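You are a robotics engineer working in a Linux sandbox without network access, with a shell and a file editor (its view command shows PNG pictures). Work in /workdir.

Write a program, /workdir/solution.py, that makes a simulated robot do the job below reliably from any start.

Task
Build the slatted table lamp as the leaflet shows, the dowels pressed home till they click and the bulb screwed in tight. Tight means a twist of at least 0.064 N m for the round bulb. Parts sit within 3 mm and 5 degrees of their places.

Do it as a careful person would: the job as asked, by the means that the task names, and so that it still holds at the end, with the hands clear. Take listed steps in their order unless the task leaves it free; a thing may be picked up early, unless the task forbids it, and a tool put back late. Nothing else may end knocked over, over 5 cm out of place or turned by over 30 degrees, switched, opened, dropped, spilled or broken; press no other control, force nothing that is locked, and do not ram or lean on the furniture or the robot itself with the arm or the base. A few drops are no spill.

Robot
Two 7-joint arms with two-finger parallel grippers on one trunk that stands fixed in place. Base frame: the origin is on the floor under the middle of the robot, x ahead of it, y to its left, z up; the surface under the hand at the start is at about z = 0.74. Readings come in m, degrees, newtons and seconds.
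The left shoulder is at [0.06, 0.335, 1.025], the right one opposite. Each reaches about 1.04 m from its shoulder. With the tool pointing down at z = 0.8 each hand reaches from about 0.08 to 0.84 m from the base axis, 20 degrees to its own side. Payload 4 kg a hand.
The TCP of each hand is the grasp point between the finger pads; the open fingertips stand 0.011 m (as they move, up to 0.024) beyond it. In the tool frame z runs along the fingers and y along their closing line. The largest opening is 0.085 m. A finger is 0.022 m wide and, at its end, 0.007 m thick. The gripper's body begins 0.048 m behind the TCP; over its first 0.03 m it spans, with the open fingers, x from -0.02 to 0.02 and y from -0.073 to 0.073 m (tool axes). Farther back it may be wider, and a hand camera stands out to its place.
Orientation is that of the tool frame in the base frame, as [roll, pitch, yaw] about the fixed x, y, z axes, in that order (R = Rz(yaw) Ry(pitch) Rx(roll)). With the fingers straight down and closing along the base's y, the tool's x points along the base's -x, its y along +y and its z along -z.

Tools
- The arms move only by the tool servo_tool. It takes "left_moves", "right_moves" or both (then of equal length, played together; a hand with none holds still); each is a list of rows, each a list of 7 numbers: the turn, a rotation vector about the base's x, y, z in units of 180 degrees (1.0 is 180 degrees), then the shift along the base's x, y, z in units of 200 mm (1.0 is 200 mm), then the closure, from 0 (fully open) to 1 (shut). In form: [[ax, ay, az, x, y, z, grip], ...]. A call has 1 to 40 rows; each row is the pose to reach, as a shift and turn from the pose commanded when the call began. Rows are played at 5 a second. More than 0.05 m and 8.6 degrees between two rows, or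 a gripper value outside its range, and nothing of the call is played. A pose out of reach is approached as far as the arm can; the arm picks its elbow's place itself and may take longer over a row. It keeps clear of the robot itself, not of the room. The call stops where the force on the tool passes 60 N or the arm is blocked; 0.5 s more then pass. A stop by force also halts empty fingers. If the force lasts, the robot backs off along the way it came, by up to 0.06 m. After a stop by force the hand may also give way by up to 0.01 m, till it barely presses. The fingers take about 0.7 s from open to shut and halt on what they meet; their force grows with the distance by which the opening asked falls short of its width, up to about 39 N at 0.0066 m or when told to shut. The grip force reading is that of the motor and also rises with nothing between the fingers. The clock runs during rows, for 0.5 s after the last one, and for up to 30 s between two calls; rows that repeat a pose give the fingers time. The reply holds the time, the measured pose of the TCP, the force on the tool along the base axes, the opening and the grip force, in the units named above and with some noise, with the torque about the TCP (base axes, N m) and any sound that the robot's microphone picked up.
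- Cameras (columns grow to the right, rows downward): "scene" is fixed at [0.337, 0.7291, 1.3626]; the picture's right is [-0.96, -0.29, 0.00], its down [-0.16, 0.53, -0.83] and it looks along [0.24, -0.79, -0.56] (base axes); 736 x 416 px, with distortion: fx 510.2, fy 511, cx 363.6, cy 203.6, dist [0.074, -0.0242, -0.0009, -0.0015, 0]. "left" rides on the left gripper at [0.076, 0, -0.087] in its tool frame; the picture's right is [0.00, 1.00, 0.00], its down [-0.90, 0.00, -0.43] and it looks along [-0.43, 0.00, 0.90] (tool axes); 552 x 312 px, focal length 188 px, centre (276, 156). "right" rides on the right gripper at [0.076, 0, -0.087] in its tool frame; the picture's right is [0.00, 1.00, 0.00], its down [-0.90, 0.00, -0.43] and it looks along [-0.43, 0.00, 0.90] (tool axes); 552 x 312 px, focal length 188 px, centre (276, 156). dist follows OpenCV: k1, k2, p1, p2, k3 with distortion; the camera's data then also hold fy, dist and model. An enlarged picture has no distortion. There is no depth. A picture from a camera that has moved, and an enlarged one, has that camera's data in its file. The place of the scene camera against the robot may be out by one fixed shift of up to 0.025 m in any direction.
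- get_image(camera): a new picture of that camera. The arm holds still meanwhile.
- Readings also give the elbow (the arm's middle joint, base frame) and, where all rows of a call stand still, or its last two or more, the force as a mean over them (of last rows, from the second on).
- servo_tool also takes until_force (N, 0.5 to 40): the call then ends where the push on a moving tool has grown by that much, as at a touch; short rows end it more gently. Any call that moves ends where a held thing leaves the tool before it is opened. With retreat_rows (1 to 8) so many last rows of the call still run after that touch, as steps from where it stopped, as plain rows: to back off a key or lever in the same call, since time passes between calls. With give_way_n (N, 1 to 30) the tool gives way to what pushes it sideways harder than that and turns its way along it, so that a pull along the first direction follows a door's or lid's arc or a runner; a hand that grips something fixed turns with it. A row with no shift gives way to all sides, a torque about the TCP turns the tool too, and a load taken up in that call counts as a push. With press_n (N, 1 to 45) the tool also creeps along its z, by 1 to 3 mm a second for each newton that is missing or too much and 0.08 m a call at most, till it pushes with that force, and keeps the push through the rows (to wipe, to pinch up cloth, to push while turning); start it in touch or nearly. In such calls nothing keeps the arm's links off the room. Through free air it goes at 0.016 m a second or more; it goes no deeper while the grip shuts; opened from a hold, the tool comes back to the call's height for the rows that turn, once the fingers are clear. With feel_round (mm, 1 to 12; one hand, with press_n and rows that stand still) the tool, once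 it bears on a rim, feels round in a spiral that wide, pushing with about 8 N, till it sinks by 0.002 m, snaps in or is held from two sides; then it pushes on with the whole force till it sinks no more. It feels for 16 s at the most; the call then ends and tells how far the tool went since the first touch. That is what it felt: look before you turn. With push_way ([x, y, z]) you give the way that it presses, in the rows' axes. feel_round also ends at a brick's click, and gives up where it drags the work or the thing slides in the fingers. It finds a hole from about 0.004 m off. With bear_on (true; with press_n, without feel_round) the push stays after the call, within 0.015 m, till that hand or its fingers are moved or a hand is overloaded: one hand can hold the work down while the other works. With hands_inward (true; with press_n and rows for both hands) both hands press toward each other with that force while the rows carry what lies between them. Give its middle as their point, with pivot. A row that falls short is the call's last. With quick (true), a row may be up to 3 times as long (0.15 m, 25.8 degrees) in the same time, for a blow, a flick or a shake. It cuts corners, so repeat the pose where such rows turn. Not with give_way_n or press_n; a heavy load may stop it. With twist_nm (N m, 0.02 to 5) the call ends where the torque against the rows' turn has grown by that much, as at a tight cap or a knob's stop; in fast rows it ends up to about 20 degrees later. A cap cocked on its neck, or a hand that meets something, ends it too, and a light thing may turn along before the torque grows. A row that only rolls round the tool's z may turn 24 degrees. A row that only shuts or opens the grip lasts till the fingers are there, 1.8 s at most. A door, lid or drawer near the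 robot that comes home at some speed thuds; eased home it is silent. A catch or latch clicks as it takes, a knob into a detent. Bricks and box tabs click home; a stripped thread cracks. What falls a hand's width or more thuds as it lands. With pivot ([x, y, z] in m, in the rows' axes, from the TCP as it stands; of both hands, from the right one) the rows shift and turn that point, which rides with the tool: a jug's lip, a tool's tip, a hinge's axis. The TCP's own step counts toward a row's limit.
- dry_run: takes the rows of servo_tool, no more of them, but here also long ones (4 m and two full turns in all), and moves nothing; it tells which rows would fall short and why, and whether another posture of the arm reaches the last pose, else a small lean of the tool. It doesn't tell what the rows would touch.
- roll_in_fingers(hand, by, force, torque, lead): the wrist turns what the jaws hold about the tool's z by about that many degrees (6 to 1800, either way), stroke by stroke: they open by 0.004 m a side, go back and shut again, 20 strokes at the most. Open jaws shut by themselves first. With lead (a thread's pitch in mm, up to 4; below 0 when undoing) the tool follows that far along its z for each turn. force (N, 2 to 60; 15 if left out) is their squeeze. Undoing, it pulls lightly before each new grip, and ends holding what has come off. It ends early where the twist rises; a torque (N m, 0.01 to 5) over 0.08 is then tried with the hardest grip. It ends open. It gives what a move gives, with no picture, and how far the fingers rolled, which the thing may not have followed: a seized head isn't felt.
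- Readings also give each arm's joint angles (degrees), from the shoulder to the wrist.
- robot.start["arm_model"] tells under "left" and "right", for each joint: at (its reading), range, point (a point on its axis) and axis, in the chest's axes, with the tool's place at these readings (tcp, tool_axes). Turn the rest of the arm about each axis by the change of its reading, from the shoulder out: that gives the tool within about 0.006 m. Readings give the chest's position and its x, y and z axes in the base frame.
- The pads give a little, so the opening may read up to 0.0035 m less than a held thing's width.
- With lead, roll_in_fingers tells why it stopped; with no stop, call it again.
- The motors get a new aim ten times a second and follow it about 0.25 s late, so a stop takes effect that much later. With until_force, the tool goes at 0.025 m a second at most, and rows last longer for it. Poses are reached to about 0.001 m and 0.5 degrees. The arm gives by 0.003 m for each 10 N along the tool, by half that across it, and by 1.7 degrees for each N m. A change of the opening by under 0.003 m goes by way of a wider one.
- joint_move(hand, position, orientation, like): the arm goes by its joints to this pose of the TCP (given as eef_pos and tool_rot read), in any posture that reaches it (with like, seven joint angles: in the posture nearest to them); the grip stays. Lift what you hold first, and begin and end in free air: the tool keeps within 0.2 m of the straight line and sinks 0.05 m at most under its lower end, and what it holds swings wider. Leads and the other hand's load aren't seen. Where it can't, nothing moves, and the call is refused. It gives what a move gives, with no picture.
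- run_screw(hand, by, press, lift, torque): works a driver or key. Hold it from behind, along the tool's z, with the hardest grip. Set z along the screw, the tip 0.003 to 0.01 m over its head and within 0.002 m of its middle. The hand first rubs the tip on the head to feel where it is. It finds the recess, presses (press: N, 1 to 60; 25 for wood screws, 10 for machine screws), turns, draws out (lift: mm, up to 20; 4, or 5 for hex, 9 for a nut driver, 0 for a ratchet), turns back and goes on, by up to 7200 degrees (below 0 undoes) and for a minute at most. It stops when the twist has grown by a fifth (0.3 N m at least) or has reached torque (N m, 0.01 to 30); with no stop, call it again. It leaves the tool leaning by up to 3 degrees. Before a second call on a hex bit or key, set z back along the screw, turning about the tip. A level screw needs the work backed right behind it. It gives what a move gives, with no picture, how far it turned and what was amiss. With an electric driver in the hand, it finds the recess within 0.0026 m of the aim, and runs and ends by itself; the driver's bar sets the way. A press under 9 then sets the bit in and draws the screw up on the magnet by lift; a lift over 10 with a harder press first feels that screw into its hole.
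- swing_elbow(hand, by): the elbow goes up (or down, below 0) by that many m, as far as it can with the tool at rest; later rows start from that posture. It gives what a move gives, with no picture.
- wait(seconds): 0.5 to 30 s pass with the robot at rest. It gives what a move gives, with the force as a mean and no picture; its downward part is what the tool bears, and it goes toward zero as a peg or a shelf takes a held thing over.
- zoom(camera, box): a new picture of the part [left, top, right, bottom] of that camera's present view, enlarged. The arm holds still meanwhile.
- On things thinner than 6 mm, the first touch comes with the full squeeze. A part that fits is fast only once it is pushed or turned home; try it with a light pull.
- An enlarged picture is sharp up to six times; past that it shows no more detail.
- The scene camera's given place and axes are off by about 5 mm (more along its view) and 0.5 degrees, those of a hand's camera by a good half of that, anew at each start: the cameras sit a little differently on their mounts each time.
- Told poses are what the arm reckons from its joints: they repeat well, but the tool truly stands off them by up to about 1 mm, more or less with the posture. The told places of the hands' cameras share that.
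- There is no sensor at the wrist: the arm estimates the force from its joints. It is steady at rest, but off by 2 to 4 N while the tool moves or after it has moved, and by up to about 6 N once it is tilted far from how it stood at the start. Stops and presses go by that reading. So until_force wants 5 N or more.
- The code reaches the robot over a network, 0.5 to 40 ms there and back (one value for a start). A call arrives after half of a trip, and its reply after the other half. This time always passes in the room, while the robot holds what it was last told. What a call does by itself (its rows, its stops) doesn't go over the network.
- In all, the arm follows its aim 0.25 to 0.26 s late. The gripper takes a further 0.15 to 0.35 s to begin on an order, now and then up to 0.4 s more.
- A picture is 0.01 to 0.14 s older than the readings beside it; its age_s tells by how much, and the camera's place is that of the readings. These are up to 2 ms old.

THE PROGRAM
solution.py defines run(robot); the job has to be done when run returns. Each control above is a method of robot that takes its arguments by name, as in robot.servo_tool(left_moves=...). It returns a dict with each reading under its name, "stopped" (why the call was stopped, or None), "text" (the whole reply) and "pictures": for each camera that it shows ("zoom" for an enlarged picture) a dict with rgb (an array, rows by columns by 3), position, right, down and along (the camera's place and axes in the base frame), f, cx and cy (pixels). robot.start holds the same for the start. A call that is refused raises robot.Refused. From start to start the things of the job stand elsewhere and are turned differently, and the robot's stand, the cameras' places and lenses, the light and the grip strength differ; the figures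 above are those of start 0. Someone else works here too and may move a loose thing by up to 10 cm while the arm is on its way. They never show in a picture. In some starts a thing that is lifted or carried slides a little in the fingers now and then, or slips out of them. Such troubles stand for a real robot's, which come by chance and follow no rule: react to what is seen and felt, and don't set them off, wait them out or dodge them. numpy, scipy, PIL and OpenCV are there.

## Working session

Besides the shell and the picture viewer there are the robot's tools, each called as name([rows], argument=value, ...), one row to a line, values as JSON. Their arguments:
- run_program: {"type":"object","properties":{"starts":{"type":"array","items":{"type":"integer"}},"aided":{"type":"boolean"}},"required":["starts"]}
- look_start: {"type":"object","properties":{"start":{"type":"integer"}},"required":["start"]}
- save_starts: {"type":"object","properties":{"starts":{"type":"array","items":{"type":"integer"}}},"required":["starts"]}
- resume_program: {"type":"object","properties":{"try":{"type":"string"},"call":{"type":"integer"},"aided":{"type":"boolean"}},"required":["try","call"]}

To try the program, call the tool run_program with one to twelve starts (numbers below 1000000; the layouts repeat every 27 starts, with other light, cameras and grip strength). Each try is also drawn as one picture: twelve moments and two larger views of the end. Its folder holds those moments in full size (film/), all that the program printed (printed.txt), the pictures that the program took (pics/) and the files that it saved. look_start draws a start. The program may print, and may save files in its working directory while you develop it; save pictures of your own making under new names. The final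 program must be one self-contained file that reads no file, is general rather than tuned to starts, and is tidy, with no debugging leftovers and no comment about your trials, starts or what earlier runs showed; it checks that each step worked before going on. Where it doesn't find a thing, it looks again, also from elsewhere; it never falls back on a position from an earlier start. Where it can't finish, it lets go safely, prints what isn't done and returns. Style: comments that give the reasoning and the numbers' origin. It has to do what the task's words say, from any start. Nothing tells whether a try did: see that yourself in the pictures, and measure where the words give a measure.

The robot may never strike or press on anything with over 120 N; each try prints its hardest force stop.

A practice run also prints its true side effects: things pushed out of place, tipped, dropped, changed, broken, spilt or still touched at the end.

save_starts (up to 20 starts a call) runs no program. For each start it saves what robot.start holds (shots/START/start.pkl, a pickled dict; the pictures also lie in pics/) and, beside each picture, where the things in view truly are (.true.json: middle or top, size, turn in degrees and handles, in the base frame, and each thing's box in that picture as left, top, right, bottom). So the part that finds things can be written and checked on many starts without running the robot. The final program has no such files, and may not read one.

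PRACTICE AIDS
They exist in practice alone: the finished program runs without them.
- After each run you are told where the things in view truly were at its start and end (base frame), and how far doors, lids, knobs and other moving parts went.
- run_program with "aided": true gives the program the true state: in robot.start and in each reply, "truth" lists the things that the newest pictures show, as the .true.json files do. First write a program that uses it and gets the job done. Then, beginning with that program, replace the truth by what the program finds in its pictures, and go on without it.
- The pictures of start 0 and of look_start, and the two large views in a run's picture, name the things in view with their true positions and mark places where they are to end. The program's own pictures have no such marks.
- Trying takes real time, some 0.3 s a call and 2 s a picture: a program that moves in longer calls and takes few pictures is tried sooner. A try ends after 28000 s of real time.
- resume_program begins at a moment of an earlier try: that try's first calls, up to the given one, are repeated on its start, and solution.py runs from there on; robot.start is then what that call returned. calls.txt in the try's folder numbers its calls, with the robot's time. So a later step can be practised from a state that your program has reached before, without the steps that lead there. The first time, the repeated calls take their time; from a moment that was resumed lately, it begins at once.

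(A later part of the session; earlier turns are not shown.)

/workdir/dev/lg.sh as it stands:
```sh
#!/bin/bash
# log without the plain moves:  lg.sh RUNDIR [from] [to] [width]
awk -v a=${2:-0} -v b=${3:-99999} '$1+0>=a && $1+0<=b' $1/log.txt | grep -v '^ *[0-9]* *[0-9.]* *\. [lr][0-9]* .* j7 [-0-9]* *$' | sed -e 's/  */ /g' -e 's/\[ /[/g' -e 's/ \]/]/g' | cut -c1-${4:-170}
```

```bash
cd /workdir && cat src/80_job.py
```

```text
# ---------------------------------------------------------------- the job

# The leaflet's steps: the part, its place on the base, and the height over the table (mm) at
# which its underside first meets the lamp: the base's top, the socket, the bulb, the dowels.
Step = namedtuple('Step', 'shape place entry')
STEPS = [Step(DOWEL, flat(x * MM, y * MM, 10 * MM), 26) for x, y in HOLES]
STEPS += [Step(BULB, flat(0, 0, 35 * MM), 56), Step(TUBE, flat(0, 0, 26 * MM), 107)]
for level in (26, 70):
    STEPS += [Step(LONG, flat(0, y * MM, level * MM), 140) for y in (-46, 46)]
    STEPS += [Step(SHORT, flat(x * MM, 0, (level + 22) * MM, 90), 140) for x in (-66, 66)]
STEPS += [Step(FRAME, flat(0, 0, 114 * MM), 140)]

# From 0.37 m up, a picture shows a strip of the table 0.34 m deep and about 0.6 m wide well.
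STATIONS = [(0.45, 0.33), (0.78, 0.33), (0.78, 0.02), (0.45, 0.02),
            (0.45, -0.17), (0.78, -0.17), (0.78, -0.48), (0.45, -0.48)]
# The fingers come down this much wider than a part; the second is for tight places.
SPARES = (14 * MM, 8 * MM)
# Where a part doesn't enter, it is tried again beside the measured place. The unit is what the
# chamfers take up: 1.5 mm for a dowel in its hole, and 3 mm for a slat over two dowels.
NUDGES = [(0, 0), (0, 0), (1, 0), (-1, 0), (0, 1), (0, -1)]
# Where a thing really is, over 0.65 of its lines lie on edges, and elsewhere under 0.5.
SURE = 0.58
# Where to press on each part, in mm from its middle; on a slat, between the shade and a dowel.
PUSHES = {'dowel': (0,), 'tube shade': (26,), 'long slat': (36, 42), 'short slat': (22, 12), 'frame': (68,)}
THREAD = 9 * MM     # the bulb sinks by this as it is screwed in: 2.5 turns of a 3.6 mm thread
TRIES = 20


class Unfinished(Exception):
    """The job can't be taken further."""


class Scene:
    """What is where on the table, kept up to date with the hand cameras."""

    def __init__(self, robot):
        readings = dict(robot.start)
        self.arms = [Arm(robot, readings, name) for name in ('left', 'right')]
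        self.arm = self.arms[0]                         # the one at work; the other is parked
        self.things, self.clutter = [], np.zeros((0, 3))
        self.missing = [BASE, RACK] + [step.shape for step in STEPS]
        self.last_seen = {}                             # what is newly lost, as it was last seen
        self.facing = X                                 # the way that the base's x points, roughly

    def use(self, arm):
        if arm is not self.arm:
            self.arm.park()
            self.arm = arm
        return arm

    def others(self, *these):
        return [t for t in self.things if t not in these and all(t is not arm.load for arm in self.arms)]

    def known(self, name):
        return [thing for thing in self.things if thing.name == name]

    def lose(self, thing):
        self.things.remove(thing)
        self.missing.append(thing.shape)
        self.last_seen[thing.shape] = thing
        if thing.name == 'base':
            self.facing = thing.T[:3, 0]

    def adopt(self, pictures, clutter):
        for thing in discover(self.missing, pictures, self.others(), clutter):
            # The base looks the same turned half round, which a push won't have done to it.
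            if thing.name == 'base' and thing.T[:3, 0] @ self.facing < 0:
                thing.T = thing.T @ turned('z', 180)
            self.things.append(thing)
            self.missing.remove(thing.shape)

    def view(self, spot, height=0.37, yaw=0.0, arm=None):
        self.use(arm or self.arms[int(spot[1] < -0.08)]).look_at(spot, height, yaw)
        return self.arm.photo()

    def tour(self, stations, again=False):
        """Pictures from the stations; from other places and sides if they are taken again."""
        if again:
            return [self.view((x - 0.03, y + 0.06), 0.33, 45 * np.sign(-y - 0.02)) for x, y in stations]
        return [self.view(station) for station in stations]

    def survey(self):
        """Look over the whole table, and calibrate each camera on the way."""
        pictures = []
        for arm in self.arms:
            arm.park()
        for arm, stations in zip(self.arms, (STATIONS[:4], STATIONS[4:])):
            self.use(arm).fingers(WIDE)
            pictures += self.tour(stations)
            self.calibrate(arm, pictures)
        self.adopt(pictures, self.clutter)
        if self.missing:
            pictures = self.tour(STATIONS[::-1], again=True)
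            self.adopt(pictures, self.clutter)
        self.clutter = map_clutter(pictures, self.things)
        return True

    def calibrate(self, arm, pictures):
        """Views of the base from opposite sides show the camera's shift, from two heights its tilt."""
        further = (self.view(spot, height, 0, arm) for height in (0.4, 0.32)
                   for spot in product((0.45, 0.7), (-0.12, 0.12)))
        # The camera may sit so far out along its view that the base seems of another size.
        for picture, depth in ((p, d) for p in chain(pictures[::-1], further) for d in (0, 7, -7)):
            arm.mount = pose(depth * MM * UP)
            for base in discover([BASE], [picture], [], self.clutter):
                easy, views = arm.easy_yaw(tool_pose(base.middle, 0)), []
                for twist, height in ((0, 0.42), (105, 0.28), (0, 0.28), (-105, 0.28)):
                    arm.look_at(base.middle, height, easy + twist)
                    views.append(arm.photo(base.corners))
                if calibrate(arm, views, base) > 0.75:
                    return
        raise Unfinished('the base was not found')

    def refresh(self, pictures):
        """Check the last of some wide pictures against what is known; tells if anything moved."""
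        moved = [t for t in self.others() if t.shape is not RACK and emptiness(t, pictures[-1]) > 0.25]
        for thing in moved:
            self.lose(thing)
        if self.missing:
            self.adopt(pictures, self.clutter)
        return bool(moved)

    def seek_strays(self):
        """Look for each newly lost thing where it was last seen: from above, then from aslant.

        A part that seems to lie within 8 mm of another may in truth lean on it.
        """
        while self.last_seen:
            (shape, lost), before, pictures = self.last_seen.popitem(), self.others(), []
            spot = lost.middle
            arm = self.arms[int(spot[1] < -0.08)]
            # A picture is wide but not deep, so the camera moves along its width.
            for dx, dy in ((0, 0), (0, 0.15), (0, -0.15), (-0.14, 0), (0.14, 0)) * (shape in self.missing):
                aim = np.clip(spot[0] + dx, 0.42, 0.85), spot[1] + dy
                pictures.append(self.view(aim, 0.38, -90 * arm.side * (dx != 0), arm))
                self.refresh(pictures)
                found = [thing for thing in self.known(shape.name) if thing not in before][:1]
                if found and (found[0].name == 'base' or gap(found[0], self.others(*found)) > 8 * MM):
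                    break
            else:
                if pictures and shape.name != 'base':
                    self.seek_perched(lost, pictures, found)

    def seek_perched(self, lost, pictures, doubtful):
        """Look for a part on top of others, which it may have shifted as it fell."""
        for thing in self.others(*doubtful):
            if thing.name != 'base' and norm((thing.middle - lost.middle)[:2]) < 0.25:
                found = fit(thing, pictures, self.others(thing), sliding(thing))
                if found.share > 0.7 and found.count > 100:
                    thing.T = found.T
        thing = find_perched(lost, pictures, self.others(*doubtful), self.clutter)
        if thing and not doubtful:
            self.things.append(thing)
            self.missing.remove(thing.shape)
        elif thing and perched(thing):
            doubtful[0].T = thing.T

    def find(self, name):
        """The known things of a name; if there is none, the whole table is searched."""
        if not self.known(name):
            self.seek_strays()
        for again in (False, True):
            if not self.known(name):
                pictures = self.tour(STATIONS, again)
                self.adopt(pictures, self.clutter)
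        if not self.known(name):
            self.adopt(pictures, self.clutter[:0])      # it may have been taken for clutter
        if not self.known(name):
            raise Unfinished(f'no {name} was found')
        return self.known(name)

    @property
    def lamp(self):
        return self.find('base')[0]

    def measure(self, thing):
        """Fit a thing on the table anew to a close picture, or lose it."""
        picture = self.arm.photo(thing.corners)
        guesses = [thing]
        if thing.shape in (LONG, SHORT) and abs(thing.T[2, 0]) < 0.5:
            rest = POSTURES[thing.name][int(upright(thing))][0]
            guesses.append(Thing(thing.shape, flat(*thing.middle[:2], TABLE, heading(thing.T[:3, 0])) @ rest))
        fits = [fit(guess, [picture], self.others(thing), sliding(guess)) for guess in guesses]
        before = thing.corners
        thing.T, share, count = first_best(fits, 0.05)
        if (share < SURE or count < 20 or emptiness(thing, picture) > 0.14
                or part_of_longer(thing, [picture], self.others(thing), share + 0.05)):
            self.lose(thing)
            raise Trouble(f'the {thing.name} is not where it was')
        if norm(thing.corners - before, axis=1).max() > 6 * MM:
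            raise Trouble(f'the {thing.name} lies otherwise than planned for')

    def measure_load(self, picture, askew=0.5):
        """Fit the held part to a picture; tells whether it is seen there.

        Mostly it sits as it was gripped. Else its weight or a push has made it slide up or down
        between the pads and swing about them; the base also turns about its round socket.
        askew says how many mm it may be out of square with the pads.
        """
        arm, held = self.arm, picture.in_front[1]
        pads = tool_pose(apply(arm.T, UP * (fingertip(arm.width) - PAD)), tool_yaw(arm.T))
        found = first_best([fit(held, [picture], self.others(), freedoms(
            pads, held.shape.radius, x=1, y=1, z=slide, X=roll, Y=slide, Z=10 if held.shape is BASE else 0.3))
            for slide, roll in ((0.3, 0.5), (8, 0.5), (30, 0.5), (4, 0.5 if held.shape is BASE else askew))], 0.1)
        if found.share > SURE:
            held.T = arm.load.T = found.T
            arm.grasp = inv(arm.T) @ found.T
        return found.share > SURE

    def measure_lamp(self, picture, *new):
        """Fit the lamp to a picture; tells whether it is still there, and loses it if not.

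        Many of its edges have the same wood on both sides, so fewer of them show. Shifted along
        its length it would still match many, but the table would then show through it.
        """
        lamp = self.lamp
        found = first_best([fit(lamp, [picture], [*self.others(), *new], sliding(lamp, reach))
                            for reach in (3, 12)], 0.02)
        in_view = found.count >= 40     # a hand that leans far looks past the lamp
        if in_view:
            lamp.T = found.T
        if (in_view and found.share < 0.5) or (found.share < 0.9 and emptiness(lamp, picture) > 0.04):
            self.lose(lamp)
        return lamp in self.things


class Job(Scene):
    """The handling of the parts, step by step."""

    def __init__(self, robot):
        super().__init__(robot)
        self.done = 0               # how many of the STEPS
        self.fast = False           # whether the present step's part is known to be home
        self.site = None            # where the base is to stand, while it is being moved there
        self.origin = None          # where the load was picked up

    def plan(self, thing, goals, **limits):
        """A plan with room to spare, else a tight one, else one that doubts the clutter."""
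        for spare, clutter in ((SPARES[0], self.clutter), (SPARES[1], self.clutter), (SPARES[1], self.clutter[:0])):
            found = plan(self.arms, thing, goals, self.others(thing), clutter, spare, **limits)
            if found:
                return found
        return None

    def pick(self, plan):
        """Look at the part from above and again from close by, then take it and lift it."""
        arm, thing, grasp = self.use(plan.arm), plan.thing, plan.grasp
        arm.travel(backed(thing.T @ grasp.hand, 0.1))
        if self.refresh([arm.photo()]):
            raise Trouble('something has been moved')
        arm.fingers(grasp.width + plan.spare)
        for distance in (0.05, 0.0):
            self.measure(thing)
            hand = backed(thing.T @ grasp.hand, distance)
            if not arm.feel(hand) and arm.off(hand) > 4 * MM:
                raise Trouble(f'the hand met something on its way to the {thing.name}')
            arm.settle(hand)
        arm.fingers(0)
        if abs(arm.opening - grasp.width) > 4 * MM:
            arm.fingers(grasp.width + plan.spare)
            raise Trouble(f'the fingers missed the {thing.name}')
        self.origin = thing.T
        arm.load, arm.grasp, arm.width = thing, grasp.held, arm.opening
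        arm.glide(raised(arm.T, 0.03))

    def release(self):
        self.arm.let_go()
        with suppress(Trouble):     # the part is in place even if the hand falls short of this
            self.arm.glide(backed(self.arm.T, 0.05))

    def put_down(self, goal):
        """Set the load down on the table (or back in the rack) by feel."""
        arm, thing = self.arm, self.arm.load
        arm.travel(goal @ inv(arm.grasp))
        self.refresh([arm.photo()])
        self.measure_load(arm.photo(thing.corners), askew=20)
        if not room_for(Thing(thing.shape, goal), self.others(), self.clutter[:0]):
            raise Trouble(f'the place for the {thing.name} is taken')
        if arm.feel(raised(goal, 0.03) @ inv(arm.grasp)):
            arm.settle(raised(goal, 0.03) @ inv(arm.grasp))
            arm.feel(raised(goal, -1.5 * MM) @ inv(arm.grasp), step=2.5 * MM)
        if (thing.T - goal)[2, 3] > 5 * MM:
            raise Trouble(f'the {thing.name} did not come down to the table')
        self.release()
        thing.T = goal

    def free_spots(self, thing):
        """Six places within easy reach where a thing can be gripped again from any side."""
        spots = np.array(list(product(np.arange(0.38, 0.67, 0.02), np.arange(-0.5, 0.41, 0.02))))
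        planned = [Thing(BASE, self.site)] if self.site is not None else []
        taken = np.vstack([self.clutter] + [other.skin for other in self.others(thing) + planned])
        room = cKDTree(taken[:, :2]).query(spots)[0] - thing.shape.radius
        cost = (norm(spots - thing.middle[:2], axis=1) + norm(spots - (0.45, 0), axis=1)
                + 30 * np.maximum(0.05 - room, 0))
        chosen = []
        for i in cost.argsort():
            if (room[i] > 0.02 or not chosen) and all(norm(spots[i] - spot) > 0.05 for spot in chosen):
< truncated lines 298-378 >
...ing.shape is not DOWEL]
        if strays:
            self.free(strays[0])
        return bool(strays)

    def recover(self):
        """After trouble: put back what is held, or note that it fell, and lift the hand clear."""
        for arm in self.arms:
            thing = arm.load
            if thing and not arm.slipped:
                with suppress(Trouble):
                    self.use(arm)
                    self.put_down(self.origin)
            if arm.load and not arm.slipped:
                with suppress(Trouble):
                    arm.feel(raised(arm.T, TABLE - thing.corners[:, 2].min()))
            if arm.load:
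                arm.let_go()
                self.lose(thing)
        with suppress(Trouble):
            self.arm.glide(backed(self.arm.T, 0.02))
            self.arm.glide(self.arm.lifted(self.arm.T, SAFE))
            if self.arm.wound_up:
                self.arm.park()

    def persist(self, action):
        """Repeat an action till it tells that it is done."""
        for arm in self.arms:
            arm.failed = []
        for _ in range(TRIES):
            try:
                if action():
                    return
            except Trouble as trouble:
                print(f'Trying again: {trouble}.')
                self.arm.failed.append(self.arm.T)
                self.recover()
        raise Unfinished('a step kept failing')

    # Step 1: the base

    def crowd(self, site):
        """The things that would lie too near a lamp on this site to be gripped beside it.

        The hand is 69 mm wide to each side at the lamp's height, and the lamp's side stands
        11 mm within its base; the bulb and the shade are gripped early, and higher up.
        """
        def distance(points):
            return norm(np.maximum(np.abs(apply(inv(site), points)[:, :2]) - (0.088, 0.068), 0), axis=1).min()

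        return [t for t in self.others(self.lamp) if distance(t.skin) < (0.025 if t.shape in ROUND else 0.045)]

    def choose_site(self):
        """The place for the base that takes the fewest moves, among those that both arms reach.

        With the fingers straight down over the dowels a hand reaches 0.70 m from its shoulder,
        and the lamp's farthest grip lies 0.08 m from its middle.
        """
        def cost(site):
            reach = max(norm(site[:2, 3] - arm.shoulder[:2]) for arm in self.arms)
            crowd = self.crowd(site) if reach < 0.615 else None
            if crowd is None or any(thing.shape in (RACK, DOWEL) for thing in crowd):
                return np.inf
            way = norm((site - now)[:2, 3]) + abs(wrap(heading(site[:3, 0]) - heading(now[:3, 0]), 180)) / 900
            return len(crowd) + 1.2 * (site is not now) + way + reach

        now = self.lamp.T
        return min([now] + [flat(x, y, TABLE, yaw) for x, y, yaw in product(
            np.arange(0.4, 0.59, 0.02), np.arange(-0.1, 0.11, 0.02), range(0, 180, 15))], key=cost)

    def place_base(self):
        """One move towards a base that stands free on its site; tells whether it does."""
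        if self.tidy():
            return False
        base = self.lamp
        if self.site is None:
            self.site = self.choose_site()
        crowd = self.crowd(self.site)
        if crowd:
            self.free(crowd[0])
        elif norm((base.T - self.site)[:2, 3]) > 0.01 or abs(base.T[:3, 0] @ self.site[:3, 1]) > 0.1:
            found = self.plan(base, [self.site, self.site @ turned('z', 180)], lean=25)
            if not found:
                raise Unfinished('there is no way to grip the base')
            self.pick(found)
            self.put_down(found.goal)
        else:
            self.site = None
        return self.site is None

    # The other steps

    def bring(self, step):
        """Take a part to its place if one can go there straight, else move one to where it can."""
        self.fast = False
        if self.tidy():
            return None
        lamp = self.lamp
        seat = raised(step.place, THREAD if step.shape is BULB else 0)
        goals = [lamp.T @ seat @ turned('z', yaw) for yaw in range(0, 360, 15 if step.shape in ROUND else 180)]
        # Slats slide down the dowels by themselves; from under 60 mm they do so without a knock.
        limits = dict(rise=step.entry * MM - seat[2, 3] + 0.02, drop=0.0 if step.shape in ROUND else 0.06)
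        parts = sorted(self.find(step.shape.name), key=lambda part: (not perched(part), norm(part.middle - lamp.middle)))
        # Leaning far, the hand comes close to the lamp; that is kept for a dowel that lies.
        for part, lean in product(parts, (22, 58) if step.shape is DOWEL else (22,)):
            found = self.plan(part, goals, lean=lean, **limits)
            if found:
                seat = inv(lamp.T) @ found.goal
                self.pick(found)
                return self.insert(step, seat, limits['drop'])
        return self.free(parts[0])

    def sight(self):
        """Measure the load and the lamp in one picture, so that the camera's errors cancel."""
        lamp = self.lamp
        picture = self.arm.photo(np.vstack([lamp.corners, self.arm.load.corners]))
        if not self.measure_load(picture):
            raise Trouble(f'the {self.arm.load.name} is not seen in the hand as it was gripped')
        return self.measure_lamp(picture)

    def insert(self, step, seat, most_drop):
        """Lower the load onto its seat, a pose in the lamp's frame, and let go of it there."""
        arm, part = self.arm, self.arm.load
        entry = step.entry * MM - step.place[2, 3] - (THREAD if step.shape is BULB else 0)

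        def hand(rise, nudge=(0, 0)):
            return pose((*np.multiply(nudge, MM), rise)) @ self.lamp.T @ seat @ inv(arm.grasp)

        for nudge in np.multiply(NUDGES, 1.5 if step.shape in ROUND else 3):
            # Over its hole, a dowel's tip is taken for the hole's rim; so it is seen 15 mm aside.
            above = hand(entry + 0.02)
            aside = above[:2, 1] * np.sign(above[:2, 1] @ (self.lamp.T - above)[:2, 3]) * 15 * (step.shape is DOWEL)
            if self.use(arm).off(above) > 0.035:
                arm.travel(hand(entry + 0.02, aside))
                if not self.sight():
                    continue
            if not (arm.feel(hand(entry + 8 * MM, aside)) and self.sight()):
                arm.glide(raised(arm.T, 0.02))
                continue
            drop = least_drop(hand(0), arm.width, self.others(), most_drop + 5 * MM)
            if drop is None:
                raise Trouble(f'the {part.name} has slid too far in the fingers')
            arm.settle(hand(entry + 5 * MM, nudge))
            # 5 mm down, a part is past the chamfers, so it is in its hole or over its dowels.
            arm.heard = ''
            arm.feel(hand(max(entry - 9 * MM, drop), nudge), force=2 * TOUCH, step=2 * MM)
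            if (arm.T - hand(entry))[2, 3] < -5 * MM:
                down = raised(arm.T, (hand(drop) - arm.T)[2, 3])
                if step.shape is not DOWEL:
                    arm.feel(raised(down, -1 * MM), force=2 * TOUCH, step=3 * MM)
                    break
                if self.press(down) or (arm.T - down)[2, 3] < 5 * MM:
                    break
            arm.glide(raised(arm.T, (hand(entry + 8 * MM) - arm.T)[2, 3]))
        else:
            raise Trouble(f'the {part.name} does not enter')
        self.release()
        self.lose(part)
        # The frame's height is always felt: that is the check on the whole stack under it.
        self.fast = self.fast or step.shape in (TUBE, LONG, SHORT)

    def press(self, seated):
        """Press a dowel till it clicks, at 10 to 12 N; the arm gives 3 mm for each 10 N."""
        self.arm.feel(raised(seated, -8 * MM), force=20, step=2 * MM)
        self.fast = 'snap' in self.arm.heard or 'click' in self.arm.heard
        return self.fast

    def inspect(self, step):
        """How far a step's part stands above its place, or None if it isn't on the lamp.

        A slat is seen along its length, where the shade doesn't hide it, from either end.
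        """
        lamp, arm = self.lamp, self.arm
        part = Thing(step.shape, lamp.T @ step.place)
        yaw, easy = tool_yaw(arm.T), arm.easy_yaw(tool_pose(part.middle, 0))
        yaw += wrap(heading(part.T[:3, 0]) - yaw, 180) * (step.shape not in ROUND)
        for twist in np.clip(wrap(yaw - easy + np.array([0, 180])), -135, 135):
            part.T = lamp.T @ step.place
            arm.travel(tool_pose((*part.middle[:2], SAFE + 0.04), easy + twist))
            picture = arm.photo(np.vstack([lamp.corners, part.corners]))
            whole = Thing(lamp.shape.plus(step.shape, step.place), lamp.T)
            found = fit(whole, [picture], self.others(lamp), sliding(whole, 6))
            if found.share > SURE:
                lamp.T = found.T
            # The parts have about 1 mm of play. A dowel's height is told by its click instead;
            # the others may have stuck, askew by up to 5 degrees, anywhere on their way down.
            rises = range(14, step.entry + 12 - round(step.place[2, 3] / MM), 18) if step.shape is not DOWEL else ()
            fits = []
            for rise in (0, *rises):
                part.T = raised(lamp.T @ step.place, rise * MM)
                found = fit(part, [picture], self.others(), freedoms(
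                    part.T, part.shape.radius, x=1.5, y=1.5, z=10 if rise else 0.1, X=1.5, Z=1.5,
                    Y=7 if rise and step.shape not in ROUND else 1.5))
                if not rise or (found.T - lamp.T @ step.place)[2, 3] > 4 * MM:
                    fits.append(found)
            # From above, 10 mm of height hardly show on a slat: in doubt it counts as stuck.
            found = first_best([fits[0], max(fits[1:] or fits, key=lambda other: other.share)],
                               0.15 if step.shape in ROUND else -0.05)
            if found.share > SURE and found.count > 15:
                # Unless it is in by 3 mm, it merely lies on top.
                entered = found.T[2, 3] < TABLE + (step.entry - 3) * MM
                return (found.T - lamp.T @ step.place)[2, 3] if entered else None
        if not self.measure_lamp(picture):
            raise Trouble('the lamp has been moved')
        return None

    def screw_in(self, proud):
        """Turn the bulb till the twist reaches 0.1 N m, well over the 0.064 N m asked for."""
        arm = self.arm
        globe = self.lamp.T[:3, 3] + UP * (0.087 + proud)
        hand = tool_pose(globe + 5 * MM * UP, arm.easy_yaw(tool_pose(globe, 0)))
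        arm.travel(backed(hand, 0.06))
        arm.fingers(0.04 + SPARES[0])
        if not self.measure_lamp(arm.photo(self.lamp.corners), Thing(BULB, pose(globe - 0.052 * UP))):
            raise Trouble('the lamp has been moved')
        hand[:2, 3] = self.lamp.T[:2, 3]
        if not arm.feel(hand):
            raise Trouble('the hand met something on its way to the bulb')
        arm.settle(hand)
        arm.fingers(0)
        if arm.opening < 0.03:          # from above, the empty socket looks like the 40 mm globe
            arm.glide(backed(arm.T, 0.05))
            return self.bring(STEPS[self.done])
        reply = arm.call('roll_in_fingers', hand=arm.name, by=1200, force=15, torque=0.1, lead=3.6)
        self.fast = 'rose to the torque' in reply['text']
        arm.fingers(0.04 + SPARES[0])
        arm.glide(backed(arm.T, 0.05))

    def push_home(self, step, proud):
        """Press on a part with the shut fingertips, at both its ends as it may be stuck askew.

        Tells whether it is then felt within 2.5 mm of its proper height.
        """
        part, heights = Thing(step.shape, self.lamp.T @ step.place), []
        top = part.corners[:, 2].max()
        outward = np.cross(UP, self.lamp.T[:3, :3] @ unit(step.place[:3, 3] * (1, 1, 0)))
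        for side in (1,) if step.shape is DOWEL else (1, -1):
            hands = [backed(tool_pose((*apply(part.T, side * x * MM * X)[:2], top),
                                      heading(part.T[:3, 0]) + turn, lean * outward), fingertip(0))
                     for lean, x, turn in product((0, 12, 24), PUSHES[part.name], range(0, 360, 90))]
            # Leaning fingers touch with an edge first; they are rounded and give, by 1.5 mm in all.
            hands = [raised(T, top - 1.5 * MM - hand_at(T, 0).corners[:, 2].min()) for T in hands]
            options = [(arm, T) for arm in (self.arm, *self.arms) for T in hands if arm.strain(T, 0.1, 30) < np.inf]
            if not options:
                raise Trouble(f'the {part.name} is out of reach')
            arm, hand = max(options, key=lambda option: min(gap(hand_at(option[1], 0), self.others()), 1 * MM))
            self.use(arm).travel(raised(hand, proud + 0.02))
            arm.fingers(0)
            arm.feel(raised(hand, proud + 6 * MM))
            if step.shape is DOWEL:
                self.press(hand)
            else:
                arm.feel(raised(hand, -5 * MM), force=2 * TOUCH, step=2 * MM)
            heights.append((arm.T - hand)[2, 3])
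            arm.glide(raised(arm.T, 0.02))
        self.fast = np.abs(heights).max() < 2.5 * MM
        if max(heights) < -2.5 * MM:    # nothing is there: from above, a slat looks like the one below
            self.bring(step)
            return False
        return self.fast

    def advance(self):
        """One move towards the next step's part in its place; tells whether it is there."""
        step = STEPS[self.done]
        place = Thing(step.shape, self.lamp.T @ step.place).middle
        if any(norm((lost.middle - place)[:2]) > 0.012 for lost in list(self.last_seen.values())):
            self.seek_strays()
        proud = self.inspect(step) if step.shape in self.missing else None
        home = proud is not None and proud < 4 * MM and self.fast
        if proud is None:
            self.bring(step)
        elif not home and step.shape is BULB:
            self.screw_in(proud)
        elif home or self.push_home(step, proud):
            self.missing.remove(step.shape)
            self.last_seen.pop(step.shape, None)
            self.lamp.shape = self.lamp.shape.plus(step.shape, step.place)
            self.done, self.fast = self.done + 1, False
            return True
        return False

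    def build(self):
        self.persist(self.survey)
        self.persist(self.place_base)
        while self.done < len(STEPS):
            self.persist(self.advance)


def run(robot):
    job = Job(robot)
    try:
        job.build()
        print('The lamp is built.')
    except Exception as reason:     # whatever the reason, the hands must end empty and clear
        left = ', '.join(step.shape.name for step in STEPS[job.done:])
        print(f'Stopped: {reason}. Not fitted: {left}.')
        with suppress(Unfinished, Trouble):
            job.recover()
    for arm in job.arms:
        with suppress(Trouble):
            arm.park()
```

```bash
cd /workdir && for s in 175 191; do grep -n "STEP 4" runs/018_start$s/log.txt; n=$(grep "STEP 4" runs/018_start$s/log.txt | awk '{print $1}'); bash dev/lg.sh runs/018_start$s $n $((n+70)) 190 | head -50; done
```

```text
265: 167  363.0  ===== STEP 4 bulb
 167 363.0 FIT inspect base share 0.95 n 216 moved [0.2 -0.2 0.] [0. 0. -0.1] err [-0. 0. -0.] yaw 0.5 tilt 0.0/0
 167 363.0 FIT inspect dowel share 1.00 n 56 moved [0.7 -1. -0.] [0.6 0.6 0.] err [-0.3 0.4 -0.] tilt 0.9/1
 167 363.0 < inspect -0.0000 cpu 0.1
 167 363.0 ===== STEP 4 bulb
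 167 363.0 > bring bulb
 167 363.0 > seek_strays
 167 363.0 > pick left bulb at [615.6 391. 776.] grip [0. 0. 59.1] lean 0/0 yaw -15/-58 spare 14
 171 369.4 FIT measure bulb share 0.88 n 40 moved [-0.2 -1.2 0.] [0. 0. 0.] err [-0.6 -0.3 -0.] tilt 0.0/0
 172 373.6 . l18u6 [615.3 390.1 848.8] [-180. 0. -15.] F [-0.7 0.3 0.2] w54.4 j1 -12 j2 45 j7 14 
 173 373.6 FIT measure bulb share 0.82 n 49 moved [-0.1 -0. 0.] [0. 0. 0.] err [-0.7 -0.3 -0.] tilt 0.0/0
 174 376.7 . l12u6 [615.2 389.6 799.5] [180. -0. -15.] F [-0.7 0.5 1.4] w54.4 j1 -12 j2 49 j7 14 
 176 379.9 > insert bulb [0. 0. 44.]y-30 0.0000
 179 386.6 FIT measure_load bulb share 0.79 n 48 moved [-0.2 -0.6 -0.1] [0.3 0.1 0.] err [-0.1 0.2 0.4] tilt 0.5/0
 179 386.6 FIT measure_load bulb share 0.79 n 48 moved [-0.2 -0.5 -0.3] [0.6 0.2 0.] err [-0.1 0.3 0.2] tilt 0.8/0
 179 386.6 FIT measure_load bulb share 0.79 n 48 moved [-0.2 -0.5 -0.3] [0.6 0.2 0.] err [-0.1 0.3 0.2] tilt 0.7/0
 179 386.6 FIT measure_load bulb share 0.79 n 48 moved [-0.2 -0.5 -0.3] [0.6 0.2 0.] err [-0.1 0.3 0.2] tilt 0.7/0
 179 386.6 FIT measure_lamp base share 0.98 n 172 moved [-0.1 0.1 0.] [0. 0. 0.1] err [-0.1 0.2 -0.] yaw 0.6 tilt 0.0/0
 179 386.6 FIT measure_lamp base share 0.98 n 172 moved [-0.1 0.1 0.] [0. 0. 0.1] err [-0.1 0.2 -0.] yaw 0.6 tilt 0.0/0
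 180 391.7 . l22u6 [447.8 -49.7 863.6] [180. -0. -59.] F [-0.7 -0.7 1.] w39.7 j1 31 j2 44 j7 1 
 181 391.7 FIT measure_load bulb share 0.77 n 47 moved [0.5 0.2 -0.] [0.1 -0.2 -0.] err [0. -0.3 1.4] tilt 0.1/0
 181 391.7 FIT measure_load bulb share 0.77 n 47 moved [0.5 0.2 -0.1] [-0.2 -0.3 -0.] err [0. -0.2 1.2] tilt 0.2/0
 181 391.7 FIT measure_load bulb share 0.77 n 47 moved [0.4 0.2 -0.1] [-0.1 -0.3 -0.] err [0. -0.2 1.3] tilt 0.1/0
 181 391.7 FIT measure_load bulb share 0.77 n 47 moved [0.5 0.2 -0.1] [-0.1 -0.3 -0.] err [0. -0.2 1.3] tilt 0.2/0
 181 391.7 FIT measure_lamp base share 0.96 n 140 moved [0.1 0.2 0.] [0. 0. -0.] err [0. 0.3 -0.] yaw 0.5 tilt 0.0/0
 181 391.7 FIT measure_lamp base share 0.96 n 140 moved [0.1 0.2 0.] [0. 0. -0.] err [0. 0.3 -0.] yaw 0.5 tilt 0.0/0
 183 395.6 . l10u12 [447.5 -50.3 846.2] [180. -0. -59.] F [0.7 0.4 0.7] w39.7 j1 31 j2 45 j7 0 
 184 396.9 . l4u12 [447.7 -50.4 843.6] [180. -0. -59.] F [-0.8 0.3 3.9] w39.7 j1 32 j2 45 j7 0 
 184 396.9 > release
 186 400.0 > lose bulb[448. -51. 820.]
 186 400.0 > inspect bulb
 189 402.9 FIT inspect base share 0.97 n 178 moved [-0.2 -0.2 0.] [0. 0. 0.] err [-0.2 0.1 -0.] yaw 0.6 tilt 0.0/0
 189 402.9 FIT inspect bulb share 0.40 n 30 moved [-0.6 -0.3 -0.] [0.3 -0.6 -0.1] err [-0.8 -0.1 -9.] tilt 0.7/0
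 189 402.9 FIT inspect bulb share 0.50 n 30 moved [0.1 -0.5 -4.2] [0.3 -0. -0.2] err [-0.1 -0.3 0.8] tilt 0.3/0
 189 402.9 FIT inspect bulb share 0.25 n 44 moved [0.9 -0.1 -6.] [-0.3 0.7 -0.1] err [0.7 -0. 17.] tilt 0.7/0
 191 410.0 FIT inspect base share 0.95 n 162 moved [-0.1 0.2 0.] [0. 0. 0.] err [-0.3 0.3 -0.] yaw 0.6 tilt 0.0/0
 191 410.0 FIT inspect bulb share 0.43 n 30 moved [0.8 0.3 -0.] [-0.3 0.8 0.1] err [0.5 0.5 -9.] tilt 0.9/0
 191 410.0 FIT inspect bulb share 0.53 n 32 moved [-0.6 0.6 -2.7] [0.6 -0.5 -0.1] err [-1. 0.9 2.2] tilt 0.8/0
 191 410.0 FIT inspect bulb share 0.24 n 45 moved [-0. 1. -7.2] [-0.8 0.2 0.] err [-0.3 1.3 15.8] tilt 0.8/0
 191 410.0 FIT measure_lamp base share 0.85 n 182 moved [0. 0. 0.] [0. 0. 0.] err [-0.3 0.3 -0.] yaw 0.6 tilt 0.0/0
 191 410.0 FIT measure_lamp base share 0.85 n 182 moved [0. 0. 0.] [0. 0. 0.] err [-0.3 0.3 -0.] yaw 0.6 tilt 0.0/0
 191 410.0 > bring bulb
 191 410.0 > seek_strays
 194 420.1 DISC 1 wanted 1 pics 0.5s:
 196 423.1 DISC 1 wanted 2 pics 0.5s:
 198 427.0 DISC 1 wanted 3 pics 0.6s:
 200 432.6 DISC 1 wanted 4 pics 0.6s:
 202 435.7 DISC 1 wanted 5 pics 0.8s:
 202 435.7 FIT find_perched bulb share 0.41 n 150 moved [0.6 -0.1 0.] [0. 0. 0.] err [0.6 -0.1 0.4] tilt 0.1/0
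 202 435.7 PERCH bulb 24.1s none
 202 435.7 > seek_strays
266: 172  370.1  ===== STEP 4 bulb
 172 370.1 FIT inspect base share 0.96 n 159 moved [-0.2 0.1 0.] [0. 0. 0.1] err [-0.4 -0.7 -0.] yaw -0.4 tilt 0.0/0
 172 370.1 FIT inspect dowel share 1.00 n 56 moved [0.5 -0.5 -0.] [0.3 0.5 0.] err [0.1 -0.4 -0.] tilt 0.6/1
 172 370.1 < inspect -0.0000 cpu 0.1
 172 370.1 ===== STEP 4 bulb
 172 370.1 > bring bulb
 172 370.1 > seek_strays
 172 370.1 > pick left bulb at [680.2 62.5 776.] grip [0. 0. 59.1] lean 0/0 yaw -45/-56 spare 14
 176 375.2 FIT measure bulb share 0.90 n 41 moved [-0.6 -1.4 0.] [0. 0. 0.] err [-0.4 -0.9 -0.] tilt 0.0/0
 177 379.3 . l18u6 [680. 61.4 849.7] [180. 0. -45.] F [-0.4 0.3 0.7] w54.5 j1 19 j2 62 j7 16 
 180 381.6 FIT measure bulb share 0.84 n 50 moved [-0.1 -0. 0.] [0. 0. 0.] err [-0.5 -0.9 -0.] tilt 0.0/0
 181 384.7 . l13u6 [679.6 61.1 798.9] [180. -0. -45.] F [2.1 -0.3 1.2] w54.5 j1 18 j2 65 j7 16 
 183 387.9 > insert bulb [0. 0. 44.]y-90 0.0000
 187 394.1 FIT measure_load bulb share 0.81 n 52 moved [0.3 0. -0.1] [0.2 0.1 -0.] err [-0.1 -0.4 -0.] tilt 0.2/0
 187 394.1 FIT measure_load bulb share 0.81 n 52 moved [0.2 0.1 -0.2] [0.5 0.3 0.] err [-0.1 -0.4 -0.1] tilt 0.5/0
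 187 394.1 FIT measure_load bulb share 0.81 n 52 moved [0.2 0.1 -0.2] [0.5 0.3 -0.] err [-0.1 -0.3 -0.1] tilt 0.5/0
 187 394.1 FIT measure_load bulb share 0.81 n 52 moved [0.2 0.1 -0.2] [0.5 0.3 0.] err [-0.1 -0.4 -0.1] tilt 0.5/0
 187 394.1 FIT measure_lamp base share 0.95 n 175 moved [0.9 -0.3 0.] [0. 0. -0.] err [0.5 -1. -0.] yaw -0.4 tilt 0.0/0
 187 394.1 FIT measure_lamp base share 0.95 n 175 moved [0.9 -0.3 0.] [0. 0. -0.] err [0.5 -1. -0.] yaw -0.4 tilt 0.0/0
 188 399.1 . l22u6 [450.3 7.8 862.6] [-180. -0. -56.] F [0.2 0.1 1.8] w39.6 j1 27 j2 39 j7 5 
 189 399.1 FIT measure_load bulb share 0.86 n 51 moved [-0.3 0.3 0.1] [-0.1 0. 0.] err [-0.7 -0.9 0.5] tilt 0.1/0
 189 399.1 FIT measure_load bulb share 0.86 n 51 moved [-0.2 0. 0.4] [-0.3 -0.1 0.] err [-0.6 -1.2 0.8] tilt 0.1/0
 189 399.1 FIT measure_load bulb share 0.86 n 51 moved [-0.2 0. 0.4] [-0.3 -0.1 0.] err [-0.6 -1.2 0.8] tilt 0.1/0
 189 399.1 FIT measure_load bulb share 0.86 n 51 moved [-0.2 0.1 0.3] [-0.3 -0.1 0.] err [-0.6 -1.1 0.7] tilt 0.2/0
 189 399.1 FIT measure_lamp base share 0.96 n 140 moved [-0.4 0.5 -0.] [0. 0. 0.] err [0.2 -0.5 -0.] yaw -0.4 tilt 0.0/0
 189 399.1 FIT measure_lamp base share 0.96 n 140 moved [-0.4 0.5 -0.] [0. 0. 0.] err [0.2 -0.5 -0.] yaw -0.4 tilt 0.0/0
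 191 402.9 . l10u12 [450.4 7.8 845.8] [-180. -0. -56.] F [0.4 1.4 2.4] w39.6 j1 28 j2 40 j7 4 
 192 404.2 . l4u12 [449.7 8.4 843.] [-180. 0. -56.] F [-0.5 2.4 4.] w39.6 j1 28 j2 41 j7 4 
 192 404.2 > release
 194 407.2 > lose bulb[450. 9. 820.]
 194 407.2 > inspect bulb
 197 410.0 FIT inspect base share 0.97 n 177 moved [-0. -0.4 0.] [0. 0. 0.] err [0.1 -0.9 -0.] yaw -0.4 tilt 0.0/0
 197 410.0 FIT inspect bulb share 0.50 n 30 moved [-0.7 1.2 -0.] [-1.1 -0.8 -0.1] err [-0.6 0.3 -9.] tilt 1.4/0
 197 410.0 FIT inspect bulb share 0.63 n 30 moved [0.6 -0.9 -2.2] [0.5 0.5 -0.1] err [0.7 -1.8 2.7] tilt 0.7/0
 197 410.0 FIT inspect bulb share 0.22 n 46 moved [-1.1 -1. 0.3] [-0.4 -1.1 0.] err [-1. -1.8 23.2] tilt 1.2/0
 199 416.9 FIT inspect base share 0.97 n 217 moved [-0.1 -0.1 0.] [0. 0. -0.] err [0.1 -1. -0.] yaw -0.4 tilt 0.0/0
 199 416.9 FIT inspect bulb share 0.47 n 30 moved [1.3 -0.2 -0.] [0.1 1.2 -0.1] err [1.3 -1.2 -9.] tilt 1.2/0
 199 416.9 FIT inspect bulb share 0.53 n 32 moved [-1. 0.5 -3.6] [-0.9 -0.3 -0.1] err [-0.9 -0.6 1.4] tilt 0.9/0
 199 416.9 FIT inspect bulb share 0.39 n 46 moved [-1.1 -0.1 -8.5] [0.1 -1.1 -0.1] err [-1.1 -1.2 14.5] tilt 1.1/0
 199 416.9 FIT measure_lamp base share 0.90 n 235 moved [0. -0. 0.] [0. 0. -0.] err [0.1 -1. -0.] yaw -0.4 tilt 0.0/0
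 199 416.9 FIT measure_lamp base share 0.90 n 235 moved [0. -0. 0.] [0. 0. -0.] err [0.1 -1. -0.] yaw -0.4 tilt 0.0/0
 199 416.9 > bring bulb
 199 416.9 > seek_strays
 202 426.7 DISC 1 wanted 1 pics 0.5s:
 204 429.6 DISC 1 wanted 2 pics 0.6s:
 206 433.6 DISC 1 wanted 3 pics 0.7s:
 208 439.2 DISC 1 wanted 4 pics 0.7s:
 210 442.3 DISC 1 wanted 5 pics 0.7s:
 210 442.3 FIT find_perched bulb share 0.43 n 144 moved [1. -0.3 0.] [-0. 0. -0.] err [0.7 -0.6 -0.1] tilt 0.2/0
 210 442.3 PERCH bulb 22.8s none
 210 442.3 > seek_strays
```

```bash
cd /workdir && sed -n 295,382p src/80_job.py; cat dev/off.py
```

```text
        chosen = []
        for i in cost.argsort():
            if (room[i] > 0.02 or not chosen) and all(norm(spots[i] - spot) > 0.05 for spot in chosen):
                chosen.append(spots[i])
        return chosen[:6]

    def relocate(self, thing):
        """Bring a part to a free spot, and nearer to its posture in the lamp; tells if it could.

        A hand can lean by 45 degrees to either side, so one move can tip a part up. A slat on
        its side is stood on its end, to be gripped by its other two faces next.
        """
        spots, shape = self.free_spots(thing), thing.shape

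        def everywhere(rest):
            return [flat(*spot, TABLE, yaw) @ rest for spot in spots for yaw in range(0, 360, 30)]

        def righting(part):
            on_side = shape in (LONG, SHORT) and abs(part.T[2, 1]) > 0.9
            return everywhere(lying(shape, 'y', 90) if on_side else np.eye(4))

        found = shape is not DOWEL and self.plan(thing, righting(thing), rolled=True)
        if not found and (perched(thing) or not upright(thing)):
            # Then it is laid where, and in such a way that, the next move can tip it up.
            laid = (Thing(shape, T) for rest, _, _ in POSTURES[thing.name][1:] for T in everywhere(rest))
            goals = [part.T for part in laid
                     if plan(self.arms, part, righting(part), self.others(thing), self.clutter, SPARES[0])]
            found = goals and self.plan(thing, goals, rolled=True)
        if found:
            self.pick(found)
            self.put_down(found.goal)
        return bool(found)

    def shove(self, thing):
        """Push a part with the shut hand to where it has the most room; tells if it could."""
        others = self.others(thing)

        def room(body, way):
            """The gaps round a thing as it goes this way."""
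            moved = [Thing(body.shape, pose(s * way) @ body.T) for s in np.linspace(0, 1, 6)]
            return [min(gap(t, others), t.distance(self.clutter), 0.03) for t in moved]

        length = heading(thing.T[:3, 2 if thing.shape in ROUND else 0])
        ways = [far * turned('z', length + turn)[:3, 0] for far in (0.04, 0.08, 0.12) for turn in range(0, 360, 30)]
        ways = sorted((way for way in ways if min(room(thing, way)) > -3 * MM), key=lambda way: -room(thing, way)[-1])
        for way, aside, twist, lean, arm in product(
                ways, (0, 9, -9), (90, -90, 0, 180), (0 * Y, -20 * Y, 20 * Y, -20 * X, 20 * X), self.arms):
            # The fingers, up to 13 mm from their middle, start 6 mm from the part's rear end.
            along, corners = unit(way), thing.corners
            rear = corners[corners @ along < (corners @ along).min() + 3 * MM].mean(0)
            tip = rear - along * 19 * MM + np.cross(UP, along) * aside * MM
            hand = backed(tool_pose(tip, heading(way) + twist, lean), fingertip(0))
            hand = raised(hand, TABLE + 2.5 * MM - hand_at(hand, 0).corners[:, 2].min())
            push = pose(way + 6 * MM * along)
            if (arm.strain(np.array([hand, push @ hand]), 0.03, 58).max() < np.inf
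                    and gap(hand_at(hand, 0), [thing]) > 2 * MM
                    and min(room(hand_at(hand, 0), push[:3, 3])) > 2 * MM):
                before = thing.T
                self.use(arm).travel(backed(hand, 0.06))
                arm.fingers(0)
                self.measure(thing)
                hand = thing.T @ inv(before) @ hand
                if not (arm.feel(hand) and arm.feel(push @ hand, force=2 * TOUCH)):
                    raise Trouble(f'the {thing.name} could not be pushed')
                thing.T = pose(way) @ thing.T
                self.lose(thing)
                arm.glide(backed(pose(-6 * MM * along) @ arm.T, 0.05))
                return True
        return False

    def free(self, thing):
        """Get a part out of an awkward place: lift it, else lift a neighbour away, else push it."""
        neighbours = sorted((other for other in self.others(thing) if other.name not in ('base', 'rack')
                             and gap(thing, [other]) < 0.025), key=lambda other: gap(thing, [other]))
        if not (any(map(self.relocate, [thing, *neighbours])) or (not perched(thing) and self.shove(thing))):
            raise Unfinished(f'there is no way to grip the {thing.name}')

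    def tidy(self):
        """Find what was lost. If a part lies on others, lay it on the table and tell so.

        A dowel is centred by the pads however it lies, so it is taken straight from there.
        """
        self.seek_strays()
        strays = [thing for thing in self.others() if perched(thing) and thing.shape is not DOWEL]
        if strays:
            self.free(strays[0])
        return bool(strays)

# offline helpers
import glob, pickle, time, sys
exec(''.join(open(f).read() for f in sorted(glob.glob('/workdir/src/*.py'))))
from PIL import Image
np.set_printoptions(precision=4,suppress=True,linewidth=200)
class FA:
    def __init__(s): s.mount=np.eye(4)
NAMES={'lamp base':BASE,'tube shade':TUBE,'round bulb':BULB,'long slat':LONG,'short slat':SHORT,'lamp frame':FRAME,'beech dowel':DOWEL}
def survey(s):
    S=pickle.load(open(f'/workdir/runs/007_start{s}/survey.pkl','rb')); A={'left':FA(),'right':FA()}
    P=[Picture(e['pic'],A[e['hand']],[hand_at(e['T'],min(e['w'],0.085))]) for e in S]
    tr={}
    for e in S:
        for t in e['truth'] or []:
            if t['name'] in NAMES: tr[(t['name'],tuple(t['centre']))]=Thing(NAMES[t['name']],flat(*t['centre'][:2],t['foot_top_z'][0],t['yaw']))
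    return P,list(tr.values()),A
def draw(p,things,scale=2,others=(),hand=False):
    im=cv2.resize(np.uint8(p.rgb),None,fx=scale,fy=scale,interpolation=cv2.INTER_CUBIC)
    for t in things:
        tr=Trace(t,p,[o for o in [*things,*others,*p.in_front] if o is not t])
        if len(tr.lines)==0: continue
        tr.match(np.eye(4),0.8)
        for q,f in zip(tr.pixels,tr.found): cv2.circle(im,np.int32(((q+0.5)*scale-0.5)*16),14,(0,0,255) if f else (255,0,0),-1,cv2.LINE_AA,4)
    if hand:
        h=p.in_front[0]
        for c in h.shape.solids[:7]:
            w=apply(h.T,c); H=ConvexHull(w); seg=chop(w[np.vstack([H.simplices[:,:2],H.simplices[:,1:],H.simplices[:,::2]])],0.002).reshape(-1,3)
            seg=seg[apply(inv(p.T),seg)[:,2]>0.01]
            if len(seg): cv2.polylines(im,[cv2.convexHull(np.int32((p.project(seg)+0.5)*scale))],True,(255,255,0),1)
    return im
def save(ims,cols,out='/tmp/m.png'):
    while len(ims)%cols: ims.append(0*ims[0])
    Image.fromarray(np.vstack([np.hstack(ims[i:i+cols]) for i in range(0,len(ims),cols)])).save(out)
def calib_truth(P,T,A):
    mount=freedoms(np.eye(4),0.57,**dict.fromkeys('xyzXYZ',3))
    for n,a in A.items():
        PP=[p for p in P if p.arm is a]; num=np.zeros(6)
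        G=[t for t in T if t.shape in(BASE,LONG,SHORT,FRAME)]
        trs=[]
        for p in PP:
            for t in G:
                tr=Trace(t,p,[o for o in T+p.in_front if o is not t])
                if len(tr.lines)>40: trs.append((tr,fit(t,[p],T,sliding(t,8))[0]))
        for g in (1.5,1.0):
            for tr,M in trs: tr.match(M if g>1.2 else np.eye(4),g)
            num=least_squares(lambda n:np.concatenate([n]+[t.misfit(np.eye(4),t.picture.told@mount(n)) for t,_ in trs]),num,loss='soft_l1',f_scale=2).x
            a.mount=mount(num)
        a.num=num
def csurvey(s):
    P,T,A=survey(s); f=f'/tmp/cal{s}.pkl'
    try: M=pickle.load(open(f,'rb'))
    except Exception: calib_truth(P,T,A); M={n:a.mount for n,a in A.items()}; pickle.dump(M,open(f,'wb')); print(s,[a.num.round(1) for a in A.values()])
    for n in A: A[n].mount=M[n]
    return P,T,A
import json, os
LENS=np.eye(4); LENS[:3,3]=(0.076,0,-0.087); LENS[:3,:3]=np.transpose([(0,1,0),(-0.9026,0,-0.4305),(-0.4305,0,0.9026)])
def rawpics(run,mounts=None,w=0.085):
    A={'left':FA(),'right':FA()}; P=[]
    for k,m in zip(A,mounts or []): A[k].mount=m
    for f in sorted(glob.glob(f'/workdir/runs/{run}/pics/*.json'),key=lambda f:int(os.path.basename(f).split('_')[0])):
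        nm=os.path.basename(f)[:-5].split('_')[1]
        if nm not in A or os.path.basename(f).startswith('000'): continue
        d=json.load(open(f)); d['rgb']=np.array(Image.open(f[:-4]+'png').convert('RGB')); d.setdefault('f',188); d.setdefault('cx',276); d.setdefault('cy',156)
        p=Picture(d,A[nm],[]); p.in_front=[hand_at(p.told@inv(LENS),w)]; p.file=f; P.append(p)
    return P
SH={s.name:s for s in (BASE,RACK,FRAME,TUBE,BULB,DOWEL,LONG,SHORT)}
def lampshape(done):
    s=BASE
    for st in STEPS[:done]: s=s.plus(st.shape,st.place)
    return s
def loadpic(f):
    d=pickle.load(open(f,'rb')); a=FA(); a.mount=d['mount']; t=d['told']
    data=dict(rgb=cv2.imdecode(d['png'],1),f=d['f'],cx=d['centre'][0],cy=d['centre'][1],position=t[:3,3],right=t[:3,0],down=t[:3,1],along=t[:3,2])
    p=Picture(data,a,[hand_at(d['T'],d['opening'])]+([Thing(SH[d['load'][0]],d['load'][1])] if d['load'] else []))
    p.d=d; p.things=[Thing(lampshape(d['done']) if n=='base' else SH[n],T) for n,T in d['things']]
    return p
```

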